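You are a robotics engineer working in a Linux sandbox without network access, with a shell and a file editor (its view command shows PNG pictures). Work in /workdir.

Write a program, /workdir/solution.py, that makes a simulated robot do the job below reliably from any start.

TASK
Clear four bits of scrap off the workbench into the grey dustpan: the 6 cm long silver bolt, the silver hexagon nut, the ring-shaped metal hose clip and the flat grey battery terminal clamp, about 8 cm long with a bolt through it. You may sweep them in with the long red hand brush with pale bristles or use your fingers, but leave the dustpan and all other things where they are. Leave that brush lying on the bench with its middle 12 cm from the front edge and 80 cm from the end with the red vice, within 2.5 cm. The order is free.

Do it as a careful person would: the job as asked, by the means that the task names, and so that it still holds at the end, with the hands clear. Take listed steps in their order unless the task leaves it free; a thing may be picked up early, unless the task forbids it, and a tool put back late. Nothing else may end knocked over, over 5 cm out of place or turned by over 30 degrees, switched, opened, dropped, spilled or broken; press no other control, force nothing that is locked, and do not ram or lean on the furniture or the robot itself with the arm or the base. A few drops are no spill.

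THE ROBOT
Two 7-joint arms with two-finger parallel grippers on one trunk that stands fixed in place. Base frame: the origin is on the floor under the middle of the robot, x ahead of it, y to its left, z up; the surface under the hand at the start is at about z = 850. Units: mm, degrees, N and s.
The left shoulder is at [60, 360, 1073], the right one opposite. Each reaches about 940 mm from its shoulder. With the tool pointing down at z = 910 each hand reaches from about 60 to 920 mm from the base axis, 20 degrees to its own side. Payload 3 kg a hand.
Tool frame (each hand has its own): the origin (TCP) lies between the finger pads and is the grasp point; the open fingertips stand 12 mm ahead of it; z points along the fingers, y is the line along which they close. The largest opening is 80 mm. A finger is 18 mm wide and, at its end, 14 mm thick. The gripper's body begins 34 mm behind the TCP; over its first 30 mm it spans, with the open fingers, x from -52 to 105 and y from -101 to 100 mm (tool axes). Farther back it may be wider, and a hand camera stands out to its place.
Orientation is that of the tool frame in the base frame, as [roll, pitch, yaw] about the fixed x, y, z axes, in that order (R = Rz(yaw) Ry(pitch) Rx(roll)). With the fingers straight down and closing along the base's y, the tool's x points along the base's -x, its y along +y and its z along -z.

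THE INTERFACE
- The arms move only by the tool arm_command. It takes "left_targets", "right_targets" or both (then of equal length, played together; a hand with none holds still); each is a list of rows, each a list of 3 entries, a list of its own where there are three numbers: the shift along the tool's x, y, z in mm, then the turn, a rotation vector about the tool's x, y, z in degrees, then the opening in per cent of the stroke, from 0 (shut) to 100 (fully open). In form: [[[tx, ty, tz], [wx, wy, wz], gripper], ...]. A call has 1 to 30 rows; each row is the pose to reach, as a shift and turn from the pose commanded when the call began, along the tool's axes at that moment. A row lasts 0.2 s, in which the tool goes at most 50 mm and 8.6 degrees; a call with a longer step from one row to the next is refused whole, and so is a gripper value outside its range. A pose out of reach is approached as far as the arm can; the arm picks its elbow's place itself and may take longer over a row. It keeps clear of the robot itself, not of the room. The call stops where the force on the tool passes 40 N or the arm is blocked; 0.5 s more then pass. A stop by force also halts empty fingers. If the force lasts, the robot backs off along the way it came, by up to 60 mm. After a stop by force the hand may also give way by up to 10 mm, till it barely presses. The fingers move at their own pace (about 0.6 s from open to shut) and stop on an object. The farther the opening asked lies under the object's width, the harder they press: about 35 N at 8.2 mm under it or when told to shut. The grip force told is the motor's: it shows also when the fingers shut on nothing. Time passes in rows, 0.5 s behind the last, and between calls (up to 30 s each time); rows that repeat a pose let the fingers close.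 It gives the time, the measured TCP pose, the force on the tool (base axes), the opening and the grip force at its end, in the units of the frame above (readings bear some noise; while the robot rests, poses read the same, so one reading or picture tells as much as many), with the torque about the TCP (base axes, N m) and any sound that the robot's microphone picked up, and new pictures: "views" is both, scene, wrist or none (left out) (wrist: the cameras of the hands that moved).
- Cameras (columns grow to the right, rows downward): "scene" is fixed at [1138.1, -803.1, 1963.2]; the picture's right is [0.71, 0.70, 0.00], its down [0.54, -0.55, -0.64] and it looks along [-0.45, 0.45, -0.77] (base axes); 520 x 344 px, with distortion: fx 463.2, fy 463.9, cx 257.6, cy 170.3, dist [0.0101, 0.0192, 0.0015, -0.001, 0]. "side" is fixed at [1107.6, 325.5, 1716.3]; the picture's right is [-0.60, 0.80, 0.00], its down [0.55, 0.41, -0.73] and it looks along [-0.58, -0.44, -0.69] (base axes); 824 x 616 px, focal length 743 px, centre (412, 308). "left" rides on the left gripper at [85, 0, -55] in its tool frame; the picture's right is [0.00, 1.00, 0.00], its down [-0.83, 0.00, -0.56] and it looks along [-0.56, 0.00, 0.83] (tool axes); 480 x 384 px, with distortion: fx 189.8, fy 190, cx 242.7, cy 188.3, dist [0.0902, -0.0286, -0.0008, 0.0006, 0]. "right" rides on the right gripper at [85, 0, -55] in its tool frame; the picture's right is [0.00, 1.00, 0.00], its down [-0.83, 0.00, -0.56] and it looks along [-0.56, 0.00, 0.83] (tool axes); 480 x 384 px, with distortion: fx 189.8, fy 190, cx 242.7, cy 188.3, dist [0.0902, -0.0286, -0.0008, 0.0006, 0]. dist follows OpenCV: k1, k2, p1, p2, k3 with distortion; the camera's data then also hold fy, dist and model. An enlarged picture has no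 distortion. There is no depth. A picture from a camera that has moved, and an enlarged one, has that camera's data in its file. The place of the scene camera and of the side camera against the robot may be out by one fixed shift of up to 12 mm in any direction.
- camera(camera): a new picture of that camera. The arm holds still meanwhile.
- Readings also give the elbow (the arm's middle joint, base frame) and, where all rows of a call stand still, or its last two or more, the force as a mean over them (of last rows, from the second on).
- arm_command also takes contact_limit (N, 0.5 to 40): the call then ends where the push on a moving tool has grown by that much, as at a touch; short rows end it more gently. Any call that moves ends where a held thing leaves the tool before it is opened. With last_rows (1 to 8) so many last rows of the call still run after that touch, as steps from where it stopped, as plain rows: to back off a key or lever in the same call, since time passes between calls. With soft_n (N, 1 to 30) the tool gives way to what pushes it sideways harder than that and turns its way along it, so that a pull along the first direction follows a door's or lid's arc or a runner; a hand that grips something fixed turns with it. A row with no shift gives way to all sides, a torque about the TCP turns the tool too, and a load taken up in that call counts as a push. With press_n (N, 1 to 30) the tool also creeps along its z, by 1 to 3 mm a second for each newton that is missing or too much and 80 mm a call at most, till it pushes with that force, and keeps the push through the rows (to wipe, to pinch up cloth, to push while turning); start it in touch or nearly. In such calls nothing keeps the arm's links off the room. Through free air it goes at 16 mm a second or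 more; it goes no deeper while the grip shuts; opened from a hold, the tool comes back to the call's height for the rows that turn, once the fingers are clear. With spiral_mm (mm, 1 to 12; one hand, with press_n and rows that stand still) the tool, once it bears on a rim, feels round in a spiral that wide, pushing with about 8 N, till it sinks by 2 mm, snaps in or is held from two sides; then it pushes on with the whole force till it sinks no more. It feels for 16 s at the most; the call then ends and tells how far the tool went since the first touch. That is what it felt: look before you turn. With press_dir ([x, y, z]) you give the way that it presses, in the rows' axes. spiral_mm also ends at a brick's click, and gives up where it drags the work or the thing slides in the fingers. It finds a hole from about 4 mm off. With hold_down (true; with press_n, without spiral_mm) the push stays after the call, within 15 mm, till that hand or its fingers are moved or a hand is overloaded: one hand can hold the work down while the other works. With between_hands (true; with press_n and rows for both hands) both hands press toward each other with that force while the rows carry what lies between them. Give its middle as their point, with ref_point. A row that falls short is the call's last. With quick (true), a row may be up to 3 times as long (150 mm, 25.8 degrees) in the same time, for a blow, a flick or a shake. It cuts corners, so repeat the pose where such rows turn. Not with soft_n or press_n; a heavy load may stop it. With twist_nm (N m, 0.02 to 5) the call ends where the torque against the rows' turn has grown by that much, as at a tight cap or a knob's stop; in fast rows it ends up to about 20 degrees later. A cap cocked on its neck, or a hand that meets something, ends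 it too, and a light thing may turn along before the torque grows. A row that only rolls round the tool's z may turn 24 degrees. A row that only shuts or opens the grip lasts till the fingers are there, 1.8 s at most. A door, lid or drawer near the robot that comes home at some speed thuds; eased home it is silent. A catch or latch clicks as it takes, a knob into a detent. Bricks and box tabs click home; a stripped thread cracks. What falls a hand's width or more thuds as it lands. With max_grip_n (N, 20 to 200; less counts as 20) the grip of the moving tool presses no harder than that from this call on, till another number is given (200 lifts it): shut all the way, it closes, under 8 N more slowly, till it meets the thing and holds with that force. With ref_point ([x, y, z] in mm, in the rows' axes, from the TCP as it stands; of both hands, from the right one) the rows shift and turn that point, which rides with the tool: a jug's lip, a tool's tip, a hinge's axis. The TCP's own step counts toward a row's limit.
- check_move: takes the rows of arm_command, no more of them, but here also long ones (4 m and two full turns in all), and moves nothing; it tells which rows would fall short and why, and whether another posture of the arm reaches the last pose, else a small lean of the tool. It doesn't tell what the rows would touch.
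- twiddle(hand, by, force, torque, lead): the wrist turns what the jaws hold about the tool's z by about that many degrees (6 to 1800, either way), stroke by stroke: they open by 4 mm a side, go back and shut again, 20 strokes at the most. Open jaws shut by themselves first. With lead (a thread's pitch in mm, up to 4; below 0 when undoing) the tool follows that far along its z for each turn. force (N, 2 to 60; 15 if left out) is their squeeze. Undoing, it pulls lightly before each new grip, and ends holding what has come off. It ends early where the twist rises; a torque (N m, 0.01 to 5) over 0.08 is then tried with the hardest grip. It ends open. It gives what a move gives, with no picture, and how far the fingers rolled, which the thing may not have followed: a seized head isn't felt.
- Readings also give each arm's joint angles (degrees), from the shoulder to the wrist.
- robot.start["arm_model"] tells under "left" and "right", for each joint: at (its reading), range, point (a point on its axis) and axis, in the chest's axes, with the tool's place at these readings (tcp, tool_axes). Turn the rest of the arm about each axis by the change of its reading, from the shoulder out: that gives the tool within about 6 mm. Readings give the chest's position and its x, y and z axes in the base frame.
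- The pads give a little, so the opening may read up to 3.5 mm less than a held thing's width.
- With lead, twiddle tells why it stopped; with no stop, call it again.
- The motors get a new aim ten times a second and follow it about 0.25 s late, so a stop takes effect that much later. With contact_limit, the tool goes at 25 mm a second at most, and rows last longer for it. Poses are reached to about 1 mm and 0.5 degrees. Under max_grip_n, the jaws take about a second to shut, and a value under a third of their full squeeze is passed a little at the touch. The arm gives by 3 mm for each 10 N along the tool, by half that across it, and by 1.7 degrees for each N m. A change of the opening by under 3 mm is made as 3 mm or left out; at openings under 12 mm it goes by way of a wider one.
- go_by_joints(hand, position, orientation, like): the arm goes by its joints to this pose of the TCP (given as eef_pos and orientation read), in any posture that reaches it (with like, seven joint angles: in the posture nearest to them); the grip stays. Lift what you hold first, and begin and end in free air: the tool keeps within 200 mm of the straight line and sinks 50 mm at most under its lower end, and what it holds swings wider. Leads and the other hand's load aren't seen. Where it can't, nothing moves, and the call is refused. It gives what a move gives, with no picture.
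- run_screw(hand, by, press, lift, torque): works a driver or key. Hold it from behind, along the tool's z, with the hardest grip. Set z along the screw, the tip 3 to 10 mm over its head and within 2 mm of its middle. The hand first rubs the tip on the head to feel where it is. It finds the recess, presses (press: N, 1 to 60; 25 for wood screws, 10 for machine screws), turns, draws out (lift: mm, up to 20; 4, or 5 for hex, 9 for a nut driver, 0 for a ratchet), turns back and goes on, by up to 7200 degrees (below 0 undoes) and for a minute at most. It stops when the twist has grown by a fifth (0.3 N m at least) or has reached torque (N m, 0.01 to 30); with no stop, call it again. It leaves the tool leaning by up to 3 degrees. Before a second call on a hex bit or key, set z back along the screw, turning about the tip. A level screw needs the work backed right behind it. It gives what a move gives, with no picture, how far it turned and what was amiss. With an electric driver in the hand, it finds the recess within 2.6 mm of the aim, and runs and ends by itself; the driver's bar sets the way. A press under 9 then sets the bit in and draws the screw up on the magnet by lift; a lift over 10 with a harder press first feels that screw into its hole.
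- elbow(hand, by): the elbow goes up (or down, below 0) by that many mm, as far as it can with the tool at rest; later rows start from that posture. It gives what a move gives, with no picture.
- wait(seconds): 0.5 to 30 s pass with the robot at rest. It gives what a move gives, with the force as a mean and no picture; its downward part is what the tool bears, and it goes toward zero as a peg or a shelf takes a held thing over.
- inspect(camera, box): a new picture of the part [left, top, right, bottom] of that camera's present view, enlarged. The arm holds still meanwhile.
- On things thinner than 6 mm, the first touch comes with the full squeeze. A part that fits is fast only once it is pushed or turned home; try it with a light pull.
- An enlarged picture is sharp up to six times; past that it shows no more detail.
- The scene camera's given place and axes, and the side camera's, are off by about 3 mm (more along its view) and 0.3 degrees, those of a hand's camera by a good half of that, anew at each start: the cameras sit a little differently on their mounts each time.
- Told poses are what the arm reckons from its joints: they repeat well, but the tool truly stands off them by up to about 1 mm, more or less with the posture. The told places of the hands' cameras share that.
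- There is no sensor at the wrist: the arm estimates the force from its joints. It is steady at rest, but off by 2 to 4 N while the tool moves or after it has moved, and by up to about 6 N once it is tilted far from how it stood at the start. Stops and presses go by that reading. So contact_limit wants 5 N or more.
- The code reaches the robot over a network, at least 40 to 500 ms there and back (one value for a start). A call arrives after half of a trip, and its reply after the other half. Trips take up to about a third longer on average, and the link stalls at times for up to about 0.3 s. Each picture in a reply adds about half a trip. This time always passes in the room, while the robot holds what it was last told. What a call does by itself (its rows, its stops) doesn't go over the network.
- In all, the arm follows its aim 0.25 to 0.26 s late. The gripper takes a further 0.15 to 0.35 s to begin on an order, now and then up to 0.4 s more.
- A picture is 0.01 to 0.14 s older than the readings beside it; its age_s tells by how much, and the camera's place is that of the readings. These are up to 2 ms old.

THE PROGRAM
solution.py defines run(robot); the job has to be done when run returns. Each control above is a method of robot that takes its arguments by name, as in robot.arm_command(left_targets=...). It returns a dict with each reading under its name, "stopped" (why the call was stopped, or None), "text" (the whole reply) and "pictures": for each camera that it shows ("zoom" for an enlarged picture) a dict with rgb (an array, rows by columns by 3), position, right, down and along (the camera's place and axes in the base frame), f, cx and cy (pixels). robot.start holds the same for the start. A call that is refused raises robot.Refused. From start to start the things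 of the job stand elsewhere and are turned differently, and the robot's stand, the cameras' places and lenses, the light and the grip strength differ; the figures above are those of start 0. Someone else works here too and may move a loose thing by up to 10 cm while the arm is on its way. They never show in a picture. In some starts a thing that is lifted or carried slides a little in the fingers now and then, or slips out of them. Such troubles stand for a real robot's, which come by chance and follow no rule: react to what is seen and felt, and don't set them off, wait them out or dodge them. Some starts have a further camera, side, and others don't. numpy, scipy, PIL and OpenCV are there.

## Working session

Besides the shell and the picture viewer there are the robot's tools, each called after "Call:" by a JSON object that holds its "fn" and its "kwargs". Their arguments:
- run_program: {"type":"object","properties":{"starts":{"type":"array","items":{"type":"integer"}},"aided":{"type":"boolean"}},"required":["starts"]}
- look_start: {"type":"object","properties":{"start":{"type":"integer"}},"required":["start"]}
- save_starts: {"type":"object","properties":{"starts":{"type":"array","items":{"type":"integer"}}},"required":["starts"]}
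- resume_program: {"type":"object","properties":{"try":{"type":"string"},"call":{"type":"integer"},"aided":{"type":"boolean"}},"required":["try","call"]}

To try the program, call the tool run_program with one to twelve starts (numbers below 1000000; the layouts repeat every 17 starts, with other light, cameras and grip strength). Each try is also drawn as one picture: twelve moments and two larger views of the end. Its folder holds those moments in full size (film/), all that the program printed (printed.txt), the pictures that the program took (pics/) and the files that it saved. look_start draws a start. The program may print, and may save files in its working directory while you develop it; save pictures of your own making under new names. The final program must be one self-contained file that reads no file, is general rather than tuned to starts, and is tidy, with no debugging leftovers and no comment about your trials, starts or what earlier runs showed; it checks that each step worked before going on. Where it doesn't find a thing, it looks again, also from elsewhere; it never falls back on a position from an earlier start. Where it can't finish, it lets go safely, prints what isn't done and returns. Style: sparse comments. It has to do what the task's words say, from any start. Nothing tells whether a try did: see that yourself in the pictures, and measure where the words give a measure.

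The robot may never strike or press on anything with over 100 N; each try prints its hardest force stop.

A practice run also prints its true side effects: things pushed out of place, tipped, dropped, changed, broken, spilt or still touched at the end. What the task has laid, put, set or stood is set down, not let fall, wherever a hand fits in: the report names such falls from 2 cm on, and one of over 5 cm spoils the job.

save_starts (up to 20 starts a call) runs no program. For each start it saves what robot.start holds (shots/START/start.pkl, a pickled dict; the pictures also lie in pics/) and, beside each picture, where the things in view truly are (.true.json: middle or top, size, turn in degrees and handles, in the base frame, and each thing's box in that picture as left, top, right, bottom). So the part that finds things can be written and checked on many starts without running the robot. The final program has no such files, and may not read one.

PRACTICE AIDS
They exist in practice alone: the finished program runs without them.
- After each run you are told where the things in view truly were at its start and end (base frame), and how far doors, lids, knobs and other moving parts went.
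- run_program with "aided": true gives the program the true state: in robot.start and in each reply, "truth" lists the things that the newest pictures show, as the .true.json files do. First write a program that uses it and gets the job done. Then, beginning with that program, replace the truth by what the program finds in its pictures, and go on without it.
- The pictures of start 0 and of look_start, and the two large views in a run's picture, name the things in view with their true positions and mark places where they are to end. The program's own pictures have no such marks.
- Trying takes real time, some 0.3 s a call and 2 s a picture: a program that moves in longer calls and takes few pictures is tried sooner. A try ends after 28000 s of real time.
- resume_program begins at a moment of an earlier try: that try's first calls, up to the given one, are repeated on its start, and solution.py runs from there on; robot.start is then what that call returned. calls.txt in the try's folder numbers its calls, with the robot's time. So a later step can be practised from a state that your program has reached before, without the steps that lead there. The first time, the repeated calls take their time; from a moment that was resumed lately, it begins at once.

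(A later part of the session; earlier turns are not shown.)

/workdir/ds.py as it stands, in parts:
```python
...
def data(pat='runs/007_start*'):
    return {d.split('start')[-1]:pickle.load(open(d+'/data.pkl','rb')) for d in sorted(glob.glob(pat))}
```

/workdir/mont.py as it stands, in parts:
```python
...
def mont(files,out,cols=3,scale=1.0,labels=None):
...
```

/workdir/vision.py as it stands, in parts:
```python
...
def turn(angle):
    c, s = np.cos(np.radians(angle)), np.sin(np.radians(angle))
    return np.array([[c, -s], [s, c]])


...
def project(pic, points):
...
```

```bash
cd /workdir && cat aided1.py && cat collect.py && cat ds.py geo.py mont.py truth.py
```

```text
import numpy as np
from scipy.spatial.transform import Rotation as Rot

import builtins
def print(*a):
    with open('log.txt','a') as f: builtins.print(*a,file=f)
BENCH = 850.0
FLOOR = 853.5
SHOULDER = {'left': np.array([60., 360, 1073]), 'right': np.array([60., -360, 1073])}
PARK = {'left': np.array([430., 480, 1180, 0, 0, 0]), 'right': np.array([430., -560, 1180, 0, 0, 0])}

def wrap(a): return (a + 180) % 360 - 180
def turn(a):
    c, s = np.cos(np.radians(a)), np.sin(np.radians(a))
    return np.array([[c, -s], [s, c]])
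def axes(pose): return Rot.from_euler('ZYX', pose[3:], degrees=True).as_matrix() * [-1, 1, -1]
def box(xs, ys, zs, step=8):
    return np.stack(np.meshgrid(*[np.linspace(a, b, int((b - a) / step) + 2) if b > a else [a] for a, b in (xs, ys, zs)]), -1).reshape(-1, 3)
BODY = np.vstack([box((-20, 20), (-88, 88), (-33, -33)), box((-24, 24), (-102, 102), (-44, -44)), box((-52, -28), (-17, 17), (-39, -39)),
                  box((72, 108), (-14, 14), (-45, -45)), box((-45, 45), (-45, 45), (-105, -105), 15)])
def fingers(opening):
    h = opening / 2
    f = np.vstack([box((-9, 9), (h, h + 14), (12, 12), 5), box((-10, 10), (h + 16, h + 16), (-6, -6), 5), box((-11, 11), (h + 26, h + 26), (-24, -24), 5)])
    return np.vstack([f, f * [1, -1, 1]])
def reachable(hand, pose):
    z = axes(pose)[:, 2]
    d = pose[:3] - 207 * z - SHOULDER[hand]
    a = d @ z
    return np.hypot(np.sqrt(d @ d - a * a) - 88, a) < 700

class Job:
    def __init__(s, robot):
        s.robot = robot; s.state = robot.start; s.things = {}; s.open = {'left': 80., 'right': 80.}; s.n = 0
        s.take(robot.start)
    def take(s, r):
        for t in r.get('truth', []):
            n = t['name']
            if n in ('bolt', 'nut', 'hose clip', 'battery terminal clamp', 'hand brush', 'dustpan') and 'centre' in t:
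                new = np.array([*t['centre'][:2], t['foot_top_z'][0], t['yaw']])
                if n in s.things and np.abs(new - s.things[n]).max() > 2: print('   TRUTH', r['t'] if 't' in r else '', n, s.things[n], '->', new, 'tilt', t['tilt'], t['foot_top_z'])
                s.things[n] = new
            if n == 'dustpan' and 'top' in t and 'dustpan' not in s.things:
                s.things['dustpan'] = np.array([*(t['top'][:2] - turn(t['yaw']) @ [38, 0]), 850, t['yaw']])
    def pose(s, h):
        R = Rot.from_euler('xyz', s.state[h + '_orientation'], degrees=True).as_matrix()
        return np.r_[s.state[h + '_eef_pos'], Rot.from_matrix(R * [-1, 1, -1]).as_euler('ZYX', degrees=True)]
    def go(s, h, *stops, step=40, opening=None, **kw):
        if opening is not None: s.open[h] = opening
        path = []; a = s.pose(h)
        for b in stops:
            n = int(max(np.linalg.norm((b - a)[:3]) / step, np.linalg.norm((b - a)[3:]) / 7)) + 1
            path += [a + (b - a) * k / n for k in range(1, n + 1)]; a = b
        for i in range(0, len(path), 22):
            a = s.pose(h); R = axes(a)
            rows = [[(R.T @ (p - a)[:3]).tolist(), Rot.from_matrix(R.T @ axes(p)).as_rotvec(degrees=True).tolist(), s.open[h] / .8] for p in path[i:i + 22]]
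            s.state = r = s.robot.arm_command(**{h + '_targets': rows}, **kw)
            print(' ', r['t'], h, np.round(path[i:i + 22][-1]), 'err', np.round(s.pose(h) - path[i:i + 22][-1], 1), 'w', r[h + '_width'], r[h + '_grip_force'], 'F', r[h + '_force'], r['stopped'] or '')
            extra = [l for l in r['text'].split('\n') if not l.startswith(('t:', 'left', 'right', 'chest'))]
            if extra: print('     ', extra)
            s.take(r)
            if r['stopped']: return False
        return True
    def grip(s, h, opening, **kw):
        s.open[h] = opening
        s.state = r = s.robot.arm_command(**{h + '_targets': [[[0, 0, 0], [0, 0, 0], opening / .8]] * 3}, **kw)
        print('  grip', r['t'], opening, r[h + '_width'], r[h + '_grip_force'], r[h + '_force'], r['stopped'] or '')
        s.take(r)
        return r[h + '_width']
    def height(s, P, skip=None, m=5, clutter=True):
        H = np.zeros(len(P))
        for n, t in s.things.items():
            if n == skip: continue
            x, y = ((P[:, :2] - t[:2]) @ turn(t[3])).T; y = np.abs(y)
            if n == 'dustpan':
                inside = (x > -44 - m) & (x < 171 + m) & (y < 123 + m)
                h = np.where(inside & (y > 118 - m), np.interp(x - m, [10, 160], [900, 855]), 0)
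                h = np.maximum(h, np.where(inside & (x < -32 + m), 901, 0))
                h = np.maximum(h, np.where((x < -36 + m) & (x > -172 - m) & (y < 14 + m), 914, 0))
            elif n == 'hand brush':
                h = np.maximum(np.where((x > -20 - m) & (x < 142 + m) & (y < 24 + m), 915, 0), np.where((x < 8 + m) & (x > -142 - m) & (y < 12 + m), 928, 0))
            else:
                a, b, c = {'bolt': (29, 10, 17), 'nut': (9, 9, 8), 'hose clip': (21, 25, 12), 'battery terminal clamp': (40, 14, 14)}[n]
                h = np.where((np.abs(x) < a + m) & (y < b + m), t[2] + c, 0)
            H = np.maximum(H, h)
        if clutter: H = np.maximum(H, np.where(P[:, 0] > s.front + 295 - m, 925, 0))
        return H
    def clearance(s, pose, pts, **kw):
        P = pts @ axes(pose).T + pose[:3]
        return (P[:, 2] - s.height(P, **kw)).min()
    def grasps(s, name):
        t = s.things[name]; out = []
        if name == 'nut': opts = [((0, 0), 90 + a, 36, 0) for a in (0, 60, 120)]
        if name == 'hose clip': opts = [((0, 3.5), a, 64, abs(a) / 30) for a in (0, -15, 15, -30, 30)]
        if name == 'bolt': opts = [((-6, 0), 90 + a, 36 + abs(a) / 3, abs(a) / 8) for a in (0, -20, 20, -35, 35)] + [((0, 0), 0, 78, 4)]
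        if name == 'battery terminal clamp': opts = [((23, 2), 82, 24, 0)]
        for (pt, ang, op, c) in opts:
            for flip in (0, 180):
                yaw = wrap(t[3] + ang - 90 + flip)
                if abs(yaw) > 115: continue
                for pitch in (0, -15, 15):
                    if name == 'battery terminal clamp' and pitch != -15: continue
                    p = np.array([*(t[:2] + turn(t[3]) @ pt), 0, yaw, pitch, 0])
                    R = axes(p); low = (fingers(op) @ R.T)[:, 2].min()
                    p[2] = t[2] + (3 if name == 'battery terminal clamp' else 1.5) - low
                    zc = t[2] + (10 if name == 'battery terminal clamp' else 6)
                    p[:2] += R[:2, 2] * (zc - p[2]) / -R[2, 2]
                    if name == 'battery terminal clamp':
                        if abs(wrap(yaw - (t[3] + 180))) > 90: continue
                        cl = 10
                    else: cl = s.clearance(p, np.vstack([BODY, fingers(op)]), skip=name)
                    out.append((c + abs(pitch) / 10 + abs(yaw) / 200 + 2 * max(0, 8 - cl), p, op, cl))
        return sorted(out, key=lambda o: o[0])
    def slot(s, h, name, g):
        pan = s.things['dustpan']; t = s.things[name]; best = None
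        off = turn(-g[3]) @ (t[:2] - g[:2])
        others = [v[:2] for n, v in s.things.items() if n not in (name, 'dustpan', 'hand brush')]
        for x in (30, 45, 60):
            for y in (-66, -44, -22, 0, 22, 44, 66):
                c = pan[:2] + turn(pan[3]) @ [x, y]
                for yaw in (wrap(pan[3]), wrap(pan[3] + 180)):
                    p = np.array([*(c - turn(yaw) @ off), g[2] - t[2] + FLOOR + 1, yaw, g[4], g[5]])
                    if abs(yaw) > 115 or not reachable(h, p): continue
                    cl = s.clearance(p, np.vstack([BODY, fingers(s.rel)]), skip=name, clutter=False)
                    gap = min(np.linalg.norm(c - o) for o in others)
                    cost = 2 * max(0, 8 - cl) + max(0, 55 - gap) + abs(yaw - g[3]) / 100 + abs(x - 45) / 30 - abs(y) / 100
                    if best is None or cost < best[0]: best = cost, p, cl
        return best
    def look(s, h): s.take(s.robot.camera(camera=h))
    def clear(s, name):
        for attempt in range(4):
            print('==', name, s.things[name])
            gs = s.grasps(name)
            h = 'right' if reachable('right', gs[0][1]) else 'left'
            other = 'left' if h == 'right' else 'right'
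            if np.linalg.norm(s.pose(other)[:3] - PARK[other][:3]) > 20: s.go(other, PARK[other])
            up = np.array([0, 0, 1., 0, 0, 0])
            a = s.pose(h); a[2] = max(a[2], 970); b = gs[0][1].copy(); b[2] = 970
            s.go(h, a, b, opening=gs[0][2], views='wrist')
            cost, g, op, cl = s.grasps(name)[0]
            print('  grasp', np.round(g, 1), 'cost', cost, 'cl', cl)
            b = g.copy(); b[2] = 970
            s.go(h, b, g + 25 * up, opening=op, views='wrist')
            if not s.go(h, g, step=4, contact_limit=8):
                s.go(h, b, views='wrist'); continue
            w = s.grip(h, 0, max_grip_n=40, views='wrist')
            if w < 4: s.grip(h, op); s.go(h, b, views='wrist'); continue
            s.rel = w + 16
            best = s.slot(h, name, g)
            t0 = s.things[name].copy()
            if best: cost, p, cl = best; print('  slot', np.round(p, 1), cost, cl)
            else: p = g.copy(); p[:2] = s.front + 120, 40
            a = g.copy(); a[2] = 940; b = p.copy(); b[2] = 940
            ok = s.go(h, a, step=15, views='wrist') and s.go(h, b, step=25, views='wrist') and s.go(h, p + 15 * up, step=15)
            if not ok:
                s.grip(h, op); a = s.pose(h); a[2] = 1050; s.go(h, a, views='both'); continue
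            s.go(h, p, step=3, contact_limit=8)
            s.grip(h, s.rel, views='wrist')
            b[2] = 970; s.go(h, b, views='wrist')
            if best: return
    def brush(s):
        h = 'left'; up = np.array([0, 0, 1., 0, 0, 0])
        s.go('right', PARK['right'])
        for attempt in range(4):
            t = s.things['hand brush']; print('== brush', t, s.goal)
            if np.linalg.norm(t[:2] - s.goal) < 8: break
            def gp(t): return np.array([*(t[:2] + turn(t[3]) @ [40, 0]), 907, wrap(t[3]), 0, 0])
            s.go(h, gp(t) + 110 * up, opening=70, views='wrist')
            t = s.things['hand brush']; g = gp(t)
            s.go(h, g + 40 * up, views='wrist')
            if not s.go(h, g, step=5, contact_limit=8): s.go(h, g + 110 * up, views='wrist'); continue
            w = s.grip(h, 0, max_grip_n=60)
            p = gp(np.array([*s.goal, 850, -90]))
            ok = s.go(h, g + 10 * up, step=4) and s.go(h, p + 10 * up, step=20, views='both') and s.go(h, p, step=2, contact_limit=8)
            s.grip(h, 70); s.go(h, s.pose(h) + 130 * up, views='both')

def run(robot):
    j = Job(robot)
    c = j.things['battery terminal clamp'].copy()
    j.front = c[0] - 372; j.goal = np.array([j.front + 120, c[1] + 428])
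    for n in ('nut', 'hose clip', 'bolt', 'battery terminal clamp'):
        if n not in j.things: j.go('right', np.array([520., -100, 1150, 0, 0, 0]), views='wrist')
        j.clear(n)
    j.brush()
    j.go('left', PARK['left'], views='both')
    print({n: (np.round((t[:2] - j.things['dustpan'][:2]) @ turn(j.things['dustpan'][3])), t[2]) for n, t in j.things.items()}, j.goal, j.things['hand brush'])
import numpy as np
from scipy.spatial.transform import Rotation as Rot

import builtins
def print(*a):
    with open('log.txt','a') as f: builtins.print(*a,file=f)
BENCH = 850.0
FLOOR = 853.5
SHOULDER = {'left': np.array([60., 360, 1073]), 'right': np.array([60., -360, 1073])}
PARK = {'left': np.array([430., 480, 1180, 0, 0, 0]), 'right': np.array([430., -560, 1180, 0, 0, 0])}

def wrap(a): return (a + 180) % 360 - 180
def turn(a):
    c, s = np.cos(np.radians(a)), np.sin(np.radians(a))
    return np.array([[c, -s], [s, c]])
def axes(pose): return Rot.from_euler('ZYX', pose[3:], degrees=True).as_matrix() * [-1, 1, -1]
def box(xs, ys, zs, step=8):
    return np.stack(np.meshgrid(*[np.linspace(a, b, int((b - a) / step) + 2) if b > a else [a] for a, b in (xs, ys, zs)]), -1).reshape(-1, 3)
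BODY = np.vstack([box((-20, 20), (-88, 88), (-33, -33)), box((-24, 24), (-102, 102), (-44, -44)), box((-52, -28), (-17, 17), (-39, -39)),
                  box((72, 108), (-14, 14), (-45, -45)), box((-45, 45), (-45, 45), (-105, -105), 15)])
def fingers(opening):
    h = opening / 2
    f = np.vstack([box((-9, 9), (h, h + 14), (12, 12), 5), box((-10, 10), (h + 16, h + 16), (-6, -6), 5), box((-11, 11), (h + 26, h + 26), (-24, -24), 5)])
    return np.vstack([f, f * [1, -1, 1]])
def reachable(hand, pose):
    z = axes(pose)[:, 2]
    d = pose[:3] - 207 * z - SHOULDER[hand]
    a = d @ z
    return np.hypot(np.sqrt(d @ d - a * a) - 88, a) < 700

class Job:
    def __init__(s, robot):
        s.robot = robot; s.state = robot.start; s.things = {}; s.open = {'left': 80., 'right': 80.}; s.n = 0
        s.take(robot.start)
    def take(s, r):
        for t in r.get('truth', []):
            n = t['name']
            if n in ('bolt', 'nut', 'hose clip', 'battery terminal clamp', 'hand brush', 'dustpan') and 'centre' in t:
                new = np.array([*t['centre'][:2], t['foot_top_z'][0], t['yaw']])
                if n in s.things and np.abs(new - s.things[n]).max() > 2: print('   TRUTH', r['t'] if 't' in r else '', n, s.things[n], '->', new, 'tilt', t['tilt'], t['foot_top_z'])
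                s.things[n] = new
            if n == 'dustpan' and 'top' in t and 'dustpan' not in s.things:
                s.things['dustpan'] = np.array([*(t['top'][:2] - turn(t['yaw']) @ [38, 0]), 850, t['yaw']])
    def pose(s, h):
        R = Rot.from_euler('xyz', s.state[h + '_orientation'], degrees=True).as_matrix()
        return np.r_[s.state[h + '_eef_pos'], Rot.from_matrix(R * [-1, 1, -1]).as_euler('ZYX', degrees=True)]
    def go(s, h, *stops, step=40, opening=None, **kw):
        if opening is not None: s.open[h] = opening
        path = []; a = s.pose(h)
        for b in stops:
            n = int(max(np.linalg.norm((b - a)[:3]) / step, np.linalg.norm((b - a)[3:]) / 7)) + 1
            path += [a + (b - a) * k / n for k in range(1, n + 1)]; a = b
        for i in range(0, len(path), 22):
            a = s.pose(h); R = axes(a)
            rows = [[(R.T @ (p - a)[:3]).tolist(), Rot.from_matrix(R.T @ axes(p)).as_rotvec(degrees=True).tolist(), s.open[h] / .8] for p in path[i:i + 22]]
            s.state = r = s.robot.arm_command(**{h + '_targets': rows}, **kw)
            print(' ', r['t'], h, np.round(path[i:i + 22][-1]), 'err', np.round(s.pose(h) - path[i:i + 22][-1], 1), 'w', r[h + '_width'], r[h + '_grip_force'], 'F', r[h + '_force'], r['stopped'] or '')
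            extra = [l for l in r['text'].split('\n') if not l.startswith(('t:', 'left', 'right', 'chest'))]
            if extra: print('     ', extra)
            s.take(r)
            if r['stopped']: return False
        return True
    def grip(s, h, opening, **kw):
        s.open[h] = opening
        s.state = r = s.robot.arm_command(**{h + '_targets': [[[0, 0, 0], [0, 0, 0], opening / .8]] * 3}, **kw)
        print('  grip', r['t'], opening, r[h + '_width'], r[h + '_grip_force'], r[h + '_force'], r['stopped'] or '')
        s.take(r)
        return r[h + '_width']
    def height(s, P, skip=None, m=5, clutter=True):
        H = np.zeros(len(P))
        for n, t in s.things.items():
            if n == skip: continue
            x, y = ((P[:, :2] - t[:2]) @ turn(t[3])).T; y = np.abs(y)
            if n == 'dustpan':
                inside = (x > -44 - m) & (x < 171 + m) & (y < 123 + m)
                h = np.where(inside & (y > 118 - m), np.interp(x - m, [10, 160], [900, 855]), 0)
                h = np.maximum(h, np.where(inside & (x < -32 + m), 901, 0))
                h = np.maximum(h, np.where((x < -36 + m) & (x > -172 - m) & (y < 14 + m), 914, 0))
            elif n == 'hand brush':
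                h = np.maximum(np.where((x > -20 - m) & (x < 142 + m) & (y < 24 + m), 915, 0), np.where((x < 8 + m) & (x > -142 - m) & (y < 12 + m), 928, 0))
            else:
                a, b, c = {'bolt': (29, 10, 17), 'nut': (9, 9, 8), 'hose clip': (21, 25, 12), 'battery terminal clamp': (40, 14, 14)}[n]
                h = np.where((np.abs(x) < a + m) & (y < b + m), t[2] + c, 0)
            H = np.maximum(H, h)
        if clutter: H = np.maximum(H, np.where(P[:, 0] > s.front + 295 - m, 925, 0))
        return H
    def clearance(s, pose, pts, **kw):
        P = pts @ axes(pose).T + pose[:3]
        return (P[:, 2] - s.height(P, **kw)).min()
    def grasps(s, name):
        t = s.things[name]; out = []
        if name == 'nut': opts = [((0, 0), 90 + a, 36, 0) for a in (0, 60, 120)]
        if name == 'hose clip': opts = [((0, 3.5), a, 64, abs(a) / 30) for a in (0, -15, 15, -30, 30)]
        if name == 'bolt': opts = [((-6, 0), 90 + a, 36 + abs(a) / 3, abs(a) / 8) for a in (0, -20, 20, -35, 35)] + [((0, 0), 0, 78, 4)]
        if name == 'battery terminal clamp': opts = [((23, 2), 82, 24, 0)]
        for (pt, ang, op, c) in opts:
            for flip in (0, 180):
                yaw = wrap(t[3] + ang - 90 + flip)
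                if abs(yaw) > 115: continue
                for pitch in (0, -15, 15):
                    if name == 'battery terminal clamp' and pitch != -15: continue
                    p = np.array([*(t[:2] + turn(t[3]) @ pt), 0, yaw, pitch, 0])
                    R = axes(p); low = (fingers(op) @ R.T)[:, 2].min()
                    p[2] = t[2] + (3 if name == 'battery terminal clamp' else 1.5) - low
                    zc = t[2] + (10 if name == 'battery terminal clamp' else 6)
                    p[:2] += R[:2, 2] * (zc - p[2]) / -R[2, 2]
                    if name == 'battery terminal clamp':
                        if abs(wrap(yaw - (t[3] + 180))) > 90: continue
                        cl = 10
                    else: cl = s.clearance(p, np.vstack([BODY, fingers(op)]), skip=name)
                    out.append((c + abs(pitch) / 10 + abs(yaw) / 200 + 2 * max(0, 8 - cl), p, op, cl))
        return sorted(out, key=lambda o: o[0])
    def slot(s, h, name, g):
        pan = s.things['dustpan']; t = s.things[name]; best = None
        off = turn(-g[3]) @ (t[:2] - g[:2])
        others = [v[:2] for n, v in s.things.items() if n not in (name, 'dustpan', 'hand brush')]
        for x in (30, 45, 60):
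            for y in (-66, -44, -22, 0, 22, 44, 66):
                c = pan[:2] + turn(pan[3]) @ [x, y]
                for yaw in (wrap(pan[3]), wrap(pan[3] + 180)):
                    p = np.array([*(c - turn(yaw) @ off), g[2] - t[2] + FLOOR + 1, yaw, g[4], g[5]])
                    if abs(yaw) > 115 or not reachable(h, p): continue
                    cl = s.clearance(p, np.vstack([BODY, fingers(s.rel)]), skip=name, clutter=False)
                    gap = min(np.linalg.norm(c - o) for o in others)
                    cost = 2 * max(0, 8 - cl) + max(0, 55 - gap) + abs(yaw - g[3]) / 100 + abs(x - 45) / 30 - abs(y) / 100
                    if best is None or cost < best[0]: best = cost, p, cl
        return best
    def look(s, h): s.take(s.robot.camera(camera=h))
    def clear(s, name):
        for attempt in range(4):
            print('==', name, s.things[name])
            gs = s.grasps(name)
            h = 'right' if reachable('right', gs[0][1]) else 'left'
            other = 'left' if h == 'right' else 'right'
            if np.linalg.norm(s.pose(other)[:3] - PARK[other][:3]) > 20: s.go(other, PARK[other])
            up = np.array([0, 0, 1., 0, 0, 0])
            a = s.pose(h); a[2] = max(a[2], 970); b = gs[0][1].copy(); b[2] = 970
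            s.go(h, a, b, opening=gs[0][2], views='wrist')
            cost, g, op, cl = s.grasps(name)[0]
            print('  grasp', np.round(g, 1), 'cost', cost, 'cl', cl)
            b = g.copy(); b[2] = 970
            s.go(h, b, g + 25 * up, opening=op, views='wrist')
            if not s.go(h, g, step=4, contact_limit=8):
                s.go(h, b, views='wrist'); continue
            w = s.grip(h, 0, max_grip_n=40, views='wrist')
            if w < 4: s.grip(h, op); s.go(h, b, views='wrist'); continue
            s.rel = w + 16
            best = s.slot(h, name, g)
            t0 = s.things[name].copy()
            if best: cost, p, cl = best; print('  slot', np.round(p, 1), cost, cl)
            else: p = g.copy(); p[:2] = s.front + 120, 40
            a = g.copy(); a[2] = 940; b = p.copy(); b[2] = 940
            ok = s.go(h, a, step=15, views='wrist') and s.go(h, b, step=25, views='wrist') and s.go(h, p + 15 * up, step=15)
            if not ok:
                s.grip(h, op); a = s.pose(h); a[2] = 1050; s.go(h, a, views='both'); continue
            s.go(h, p, step=3, contact_limit=8)
            s.grip(h, s.rel, views='wrist')
            b[2] = 970; s.go(h, b, views='wrist')
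            if best: return
    def brush(s):
        h = 'left'; up = np.array([0, 0, 1., 0, 0, 0])
        s.go('right', PARK['right'])
        for attempt in range(4):
            t = s.things['hand brush']; print('== brush', t, s.goal)
            if np.linalg.norm(t[:2] - s.goal) < 8: break
            def gp(t): return np.array([*(t[:2] + turn(t[3]) @ [40, 0]), 907, wrap(t[3]), 0, 0])
            s.go(h, gp(t) + 110 * up, opening=70, views='wrist')
            t = s.things['hand brush']; g = gp(t)
            s.go(h, g + 40 * up, views='wrist')
            if not s.go(h, g, step=5, contact_limit=8): s.go(h, g + 110 * up, views='wrist'); continue
            w = s.grip(h, 0, max_grip_n=60)
            p = gp(np.array([*s.goal, 850, -90]))
            ok = s.go(h, g + 10 * up, step=4) and s.go(h, p + 10 * up, step=20, views='both') and s.go(h, p, step=2, contact_limit=8)
            s.grip(h, 70); s.go(h, s.pose(h) + 130 * up, views='both')


import pickle
def run(robot):
    j = Job(robot); out = []
    c = j.things['battery terminal clamp'].copy()
    j.front = front = c[0] - 372; end = c[1] + 1228
    def keep(tag, pic, r):
        j.take(r)
        out.append(dict(pic, tag=tag, front=front, end=end, things={k: v.copy() for k, v in j.things.items()}))
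    def wide(tag, h, pose):
        j.go(h, np.array(pose, float), views='wrist'); keep(tag, j.state['pictures'][h], j.state)
    def zoom(tag, h, P, size):
        pose = j.pose(h); R = axes(pose); pos = pose[:3] + R @ [85, 0, -55]; pic = robot.start['pictures'][h]
        W = np.array([[P[0] + a * size[0] / 2, P[1] + b * size[1] / 2, 858] for a in (-1, 1) for b in (-1, 1)])
        q = (W - pos) @ R; z = q @ [-.56, 0, .83]
        x, y = q[:, 1] / z, q @ [-.83, 0, -.56] / z
        k = 1 + pic['dist'][0] * (x * x + y * y) + pic['dist'][1] * (x * x + y * y) ** 2
        u, v = pic['cx'] + pic['f'] * x * k, pic['cy'] + pic['f'] * y * k
        r = robot.inspect(camera=h, box=[int(max(0, u.min())), int(max(0, v.min())), int(min(480, u.max() + 1)), int(min(384, v.max() + 1))])
        keep(tag, r['pictures']['zoom'], r)
    def station(x, y, z=1190, yaw=0, pitch=15):
        p = np.array([0, 0, 0, yaw, pitch, 0.]); p[:3] = np.array([x, y, z]) - axes(p) @ [85, 0, -55]; return p
    j.go('right', PARK['right'])
    wide('bench', 'left', station(490, 620, 1260))
    wide('end', 'left', station(front + 110, end - 230, 1190, 0, 5))
    zoom('endz', 'left', [front + 240, end], [180, 220])
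    wide('brush', 'left', station(front + 130, 300, 1230))
    for h, y in (('left', 320), ('left', 110), ('right', -100)):
        if h == 'right': j.go('left', PARK['left'])
        wide('strip', h, station(front + 110, y))
        for x in (70, 230): zoom('tile', h, [front + x, y], [180, 230])
    wide('pan', 'right', station(front + 130, -350, 1250))
    zoom('panz', 'right', j.things['dustpan'], [330, 400])
    r = robot.camera(camera='scene'); keep('scene', r['pictures']['scene'], r)
    for y in (-100, -310, -520):
        j.go('right', station(front + 250, y, 1170, 0, 0))
        zoom('back', 'right', [front + 380, y], [180, 230])
    for n in ('battery terminal clamp', 'bolt', 'hose clip', 'nut'):
        g = j.grasps(n)[0][1].copy(); g[2] = 985
        h = 'right' if reachable('right', g) else 'left'
        o = 'left' if h == 'right' else 'right'
        if np.linalg.norm(j.pose(o)[:3] - PARK[o][:3]) > 20: j.go(o, PARK[o])
        j.go(h, g); zoom('close ' + n, h, j.things[n], [110, 110])
    pickle.dump(out, open('data.pkl', 'wb'))
import pickle,glob
def data(pat='runs/007_start*'):
    return {d.split('start')[-1]:pickle.load(open(d+'/data.pkl','rb')) for d in sorted(glob.glob(pat))}
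import numpy as np, cv2, json
def load(base):
    p=json.load(open(base+'.json'))
    for k in ('position','right','down','along','dist'):
        if k in p: p[k]=np.array(p[k],float)
    p['rgb']=cv2.imread(base+'.png')[:,:,::-1].copy()
    return p
def project(p,P):
    q=np.asarray(P,float)-p['position']
    z=q@p['along']; x=q@p['right']/z; y=q@p['down']/z
    if 'dist' in p:
        k1,k2,p1,p2,k3=p['dist']; r2=x*x+y*y; s=1+r2*(k1+r2*(k2+r2*k3))
        x,y=x*s+2*p1*x*y+p2*(r2+2*x*x), y*s+p1*(r2+2*y*y)+2*p2*x*y
    return p['cx']+p['f']*x, p['cy']+p.get('fy',p['f'])*y
def ray(p,u,v):
    K=np.array([[p['f'],0,p['cx']],[0,p.get('fy',p['f']),p['cy']],[0,0,1]])
    x,y=cv2.undistortPoints(np.array([[[u,v]]],float),K,p.get('dist',np.zeros(5)))[0,0]
    d=x*p['right']+y*p['down']+p['along']; return d/np.linalg.norm(d)
def tri(obs):
    A=np.zeros((3,3));b=np.zeros(3)
    for p,u,v in obs:
        d=ray(p,u,v);M=np.eye(3)-np.outer(d,d);A+=M;b+=M@p['position']
    X=np.linalg.solve(A,b)
    return X.round(1),[round(float(np.hypot(*(np.array(project(p,X))-(u,v)))),1) for p,u,v in obs]
def onz(p,u,v,z):
    d=ray(p,u,v); return (p['position']+d*(z-p['position'][2])/d[2]).round(1)
def ortho(p,x0,x1,y0,y1,z,res):
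    X,Y=np.meshgrid(np.arange(x0,x1,res),np.arange(y0,y1,res),indexing='ij')
    u,v=project(p,np.dstack([X,Y,np.full_like(X,z,dtype=float)]))
    return cv2.remap(p['rgb'],u.astype('f4'),v.astype('f4'),cv2.INTER_CUBIC)
def grid(im,x0,y0,res,step):
    im=im.copy()
    for x in range(int(np.ceil(x0/step))*step,int(x0+im.shape[0]*res),step):
        r=int(round((x-x0)/res)); im[r,::3]=(0,255,0); cv2.putText(im,str(x),(0,r-1),0,.35,(255,255,0))
    for y in range(int(np.ceil(y0/step))*step,int(y0+im.shape[1]*res),step):
        c=int(round((y-y0)/res)); im[::3,c]=(0,255,0); cv2.putText(im,str(y),(c+1,im.shape[0]-3),0,.35,(255,255,0))
    return im
import sys,cv2,numpy as np,os
def mont(files,out,cols=3,scale=1.0,labels=None):
    ims=[cv2.imread(f) if isinstance(f,str) else f for f in files]
    ims=[cv2.resize(i,None,fx=scale,fy=scale,interpolation=cv2.INTER_CUBIC if scale>1 else cv2.INTER_AREA) for i in ims]
    h=max(i.shape[0] for i in ims); w=max(i.shape[1] for i in ims)
    rows=(len(ims)+cols-1)//cols
    M=np.zeros((rows*h,cols*w,3),np.uint8)
    for k,i in enumerate(ims):
        if i.ndim==2: i=cv2.cvtColor(i,cv2.COLOR_GRAY2BGR)
        i=i.copy()
        lab=labels[k] if labels else (os.path.basename(files[k]) if isinstance(files[k],str) else '')
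        cv2.putText(i,str(lab),(3,14),0,0.45,(0,255,255),1)
        M[k//cols*h:k//cols*h+i.shape[0],k%cols*w:k%cols*w+i.shape[1]]=i
    cv2.imwrite(out,M)
if __name__=='__main__':
    mont(sys.argv[4:],sys.argv[1],int(sys.argv[2]),float(sys.argv[3]))
import json,glob,pickle
def truth(s):
    T={}
    for f in glob.glob(f'shots/{s}/pics/*.true.json'):
        for t in json.load(open(f))['things']:
            n=t['name']
            if n=='dustpan' and 'top' in t: n='panfloor'
            T.setdefault(n,t)
    return T
def start(s): return pickle.load(open(f'shots/{s}/start.pkl','rb'))
if __name__=='__main__':
  for s in range(17):
    T=truth(s); d=start(s)
    print('==',s,list(d['pictures']),d['left_eef_pos'],d['right_eef_pos'],d['left_orientation'],d['right_orientation'], d['chest position'])
    for n in ['bolt','nut','hose clip','battery terminal clamp','hand brush','dustpan','panfloor','flywheel']:
        t=T.get(n)
        if t: print('   ',n,t.get('centre',t.get('top')),t['size'],t['yaw'],t.get('tilt'),t.get('foot_top_z'),t.get('handles',''))
    print('    others',[n for n in T if n not in ['bolt','nut','hose clip','battery terminal clamp','hand brush','dustpan','panfloor','flywheel']])
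```

```bash
cd /workdir && cat > v1.py <<'EOF'
from ds import *; from vision import *; import geo; from mont import mont
D=data()
for name,fn in (('bolt','b'),('battery terminal clamp','c')):
    ims=[];lab=[]
    for s in D:
        for p in D[s]:
            if p['tag']=='close '+name or p['tag'] in('tile','back'):
                t=p['things'][name]; u,v=project(p,np.r_[t[:2],858])
                if not(40<u<440 and 40<v<344): continue
                x,y=np.meshgrid(np.arange(-50,50,.4),np.arange(-30,30,.4))
                P=np.dstack([x,y])@turn(t[3]).T+t[:2]
                u,v=project(p,np.dstack([P,np.full(x.shape,t[2]+8)]))
                ims.append(cv2.remap(p['rgb'],u.astype('f4'),v.astype('f4'),cv2.INTER_CUBIC)[:,:,::-1]); lab.append(s+' '+p['tag'][:5])
    mont(ims,f'pics/{fn}_all.png',6,1.0,lab)
EOF
python v1.py
```

```text
(no output)
```

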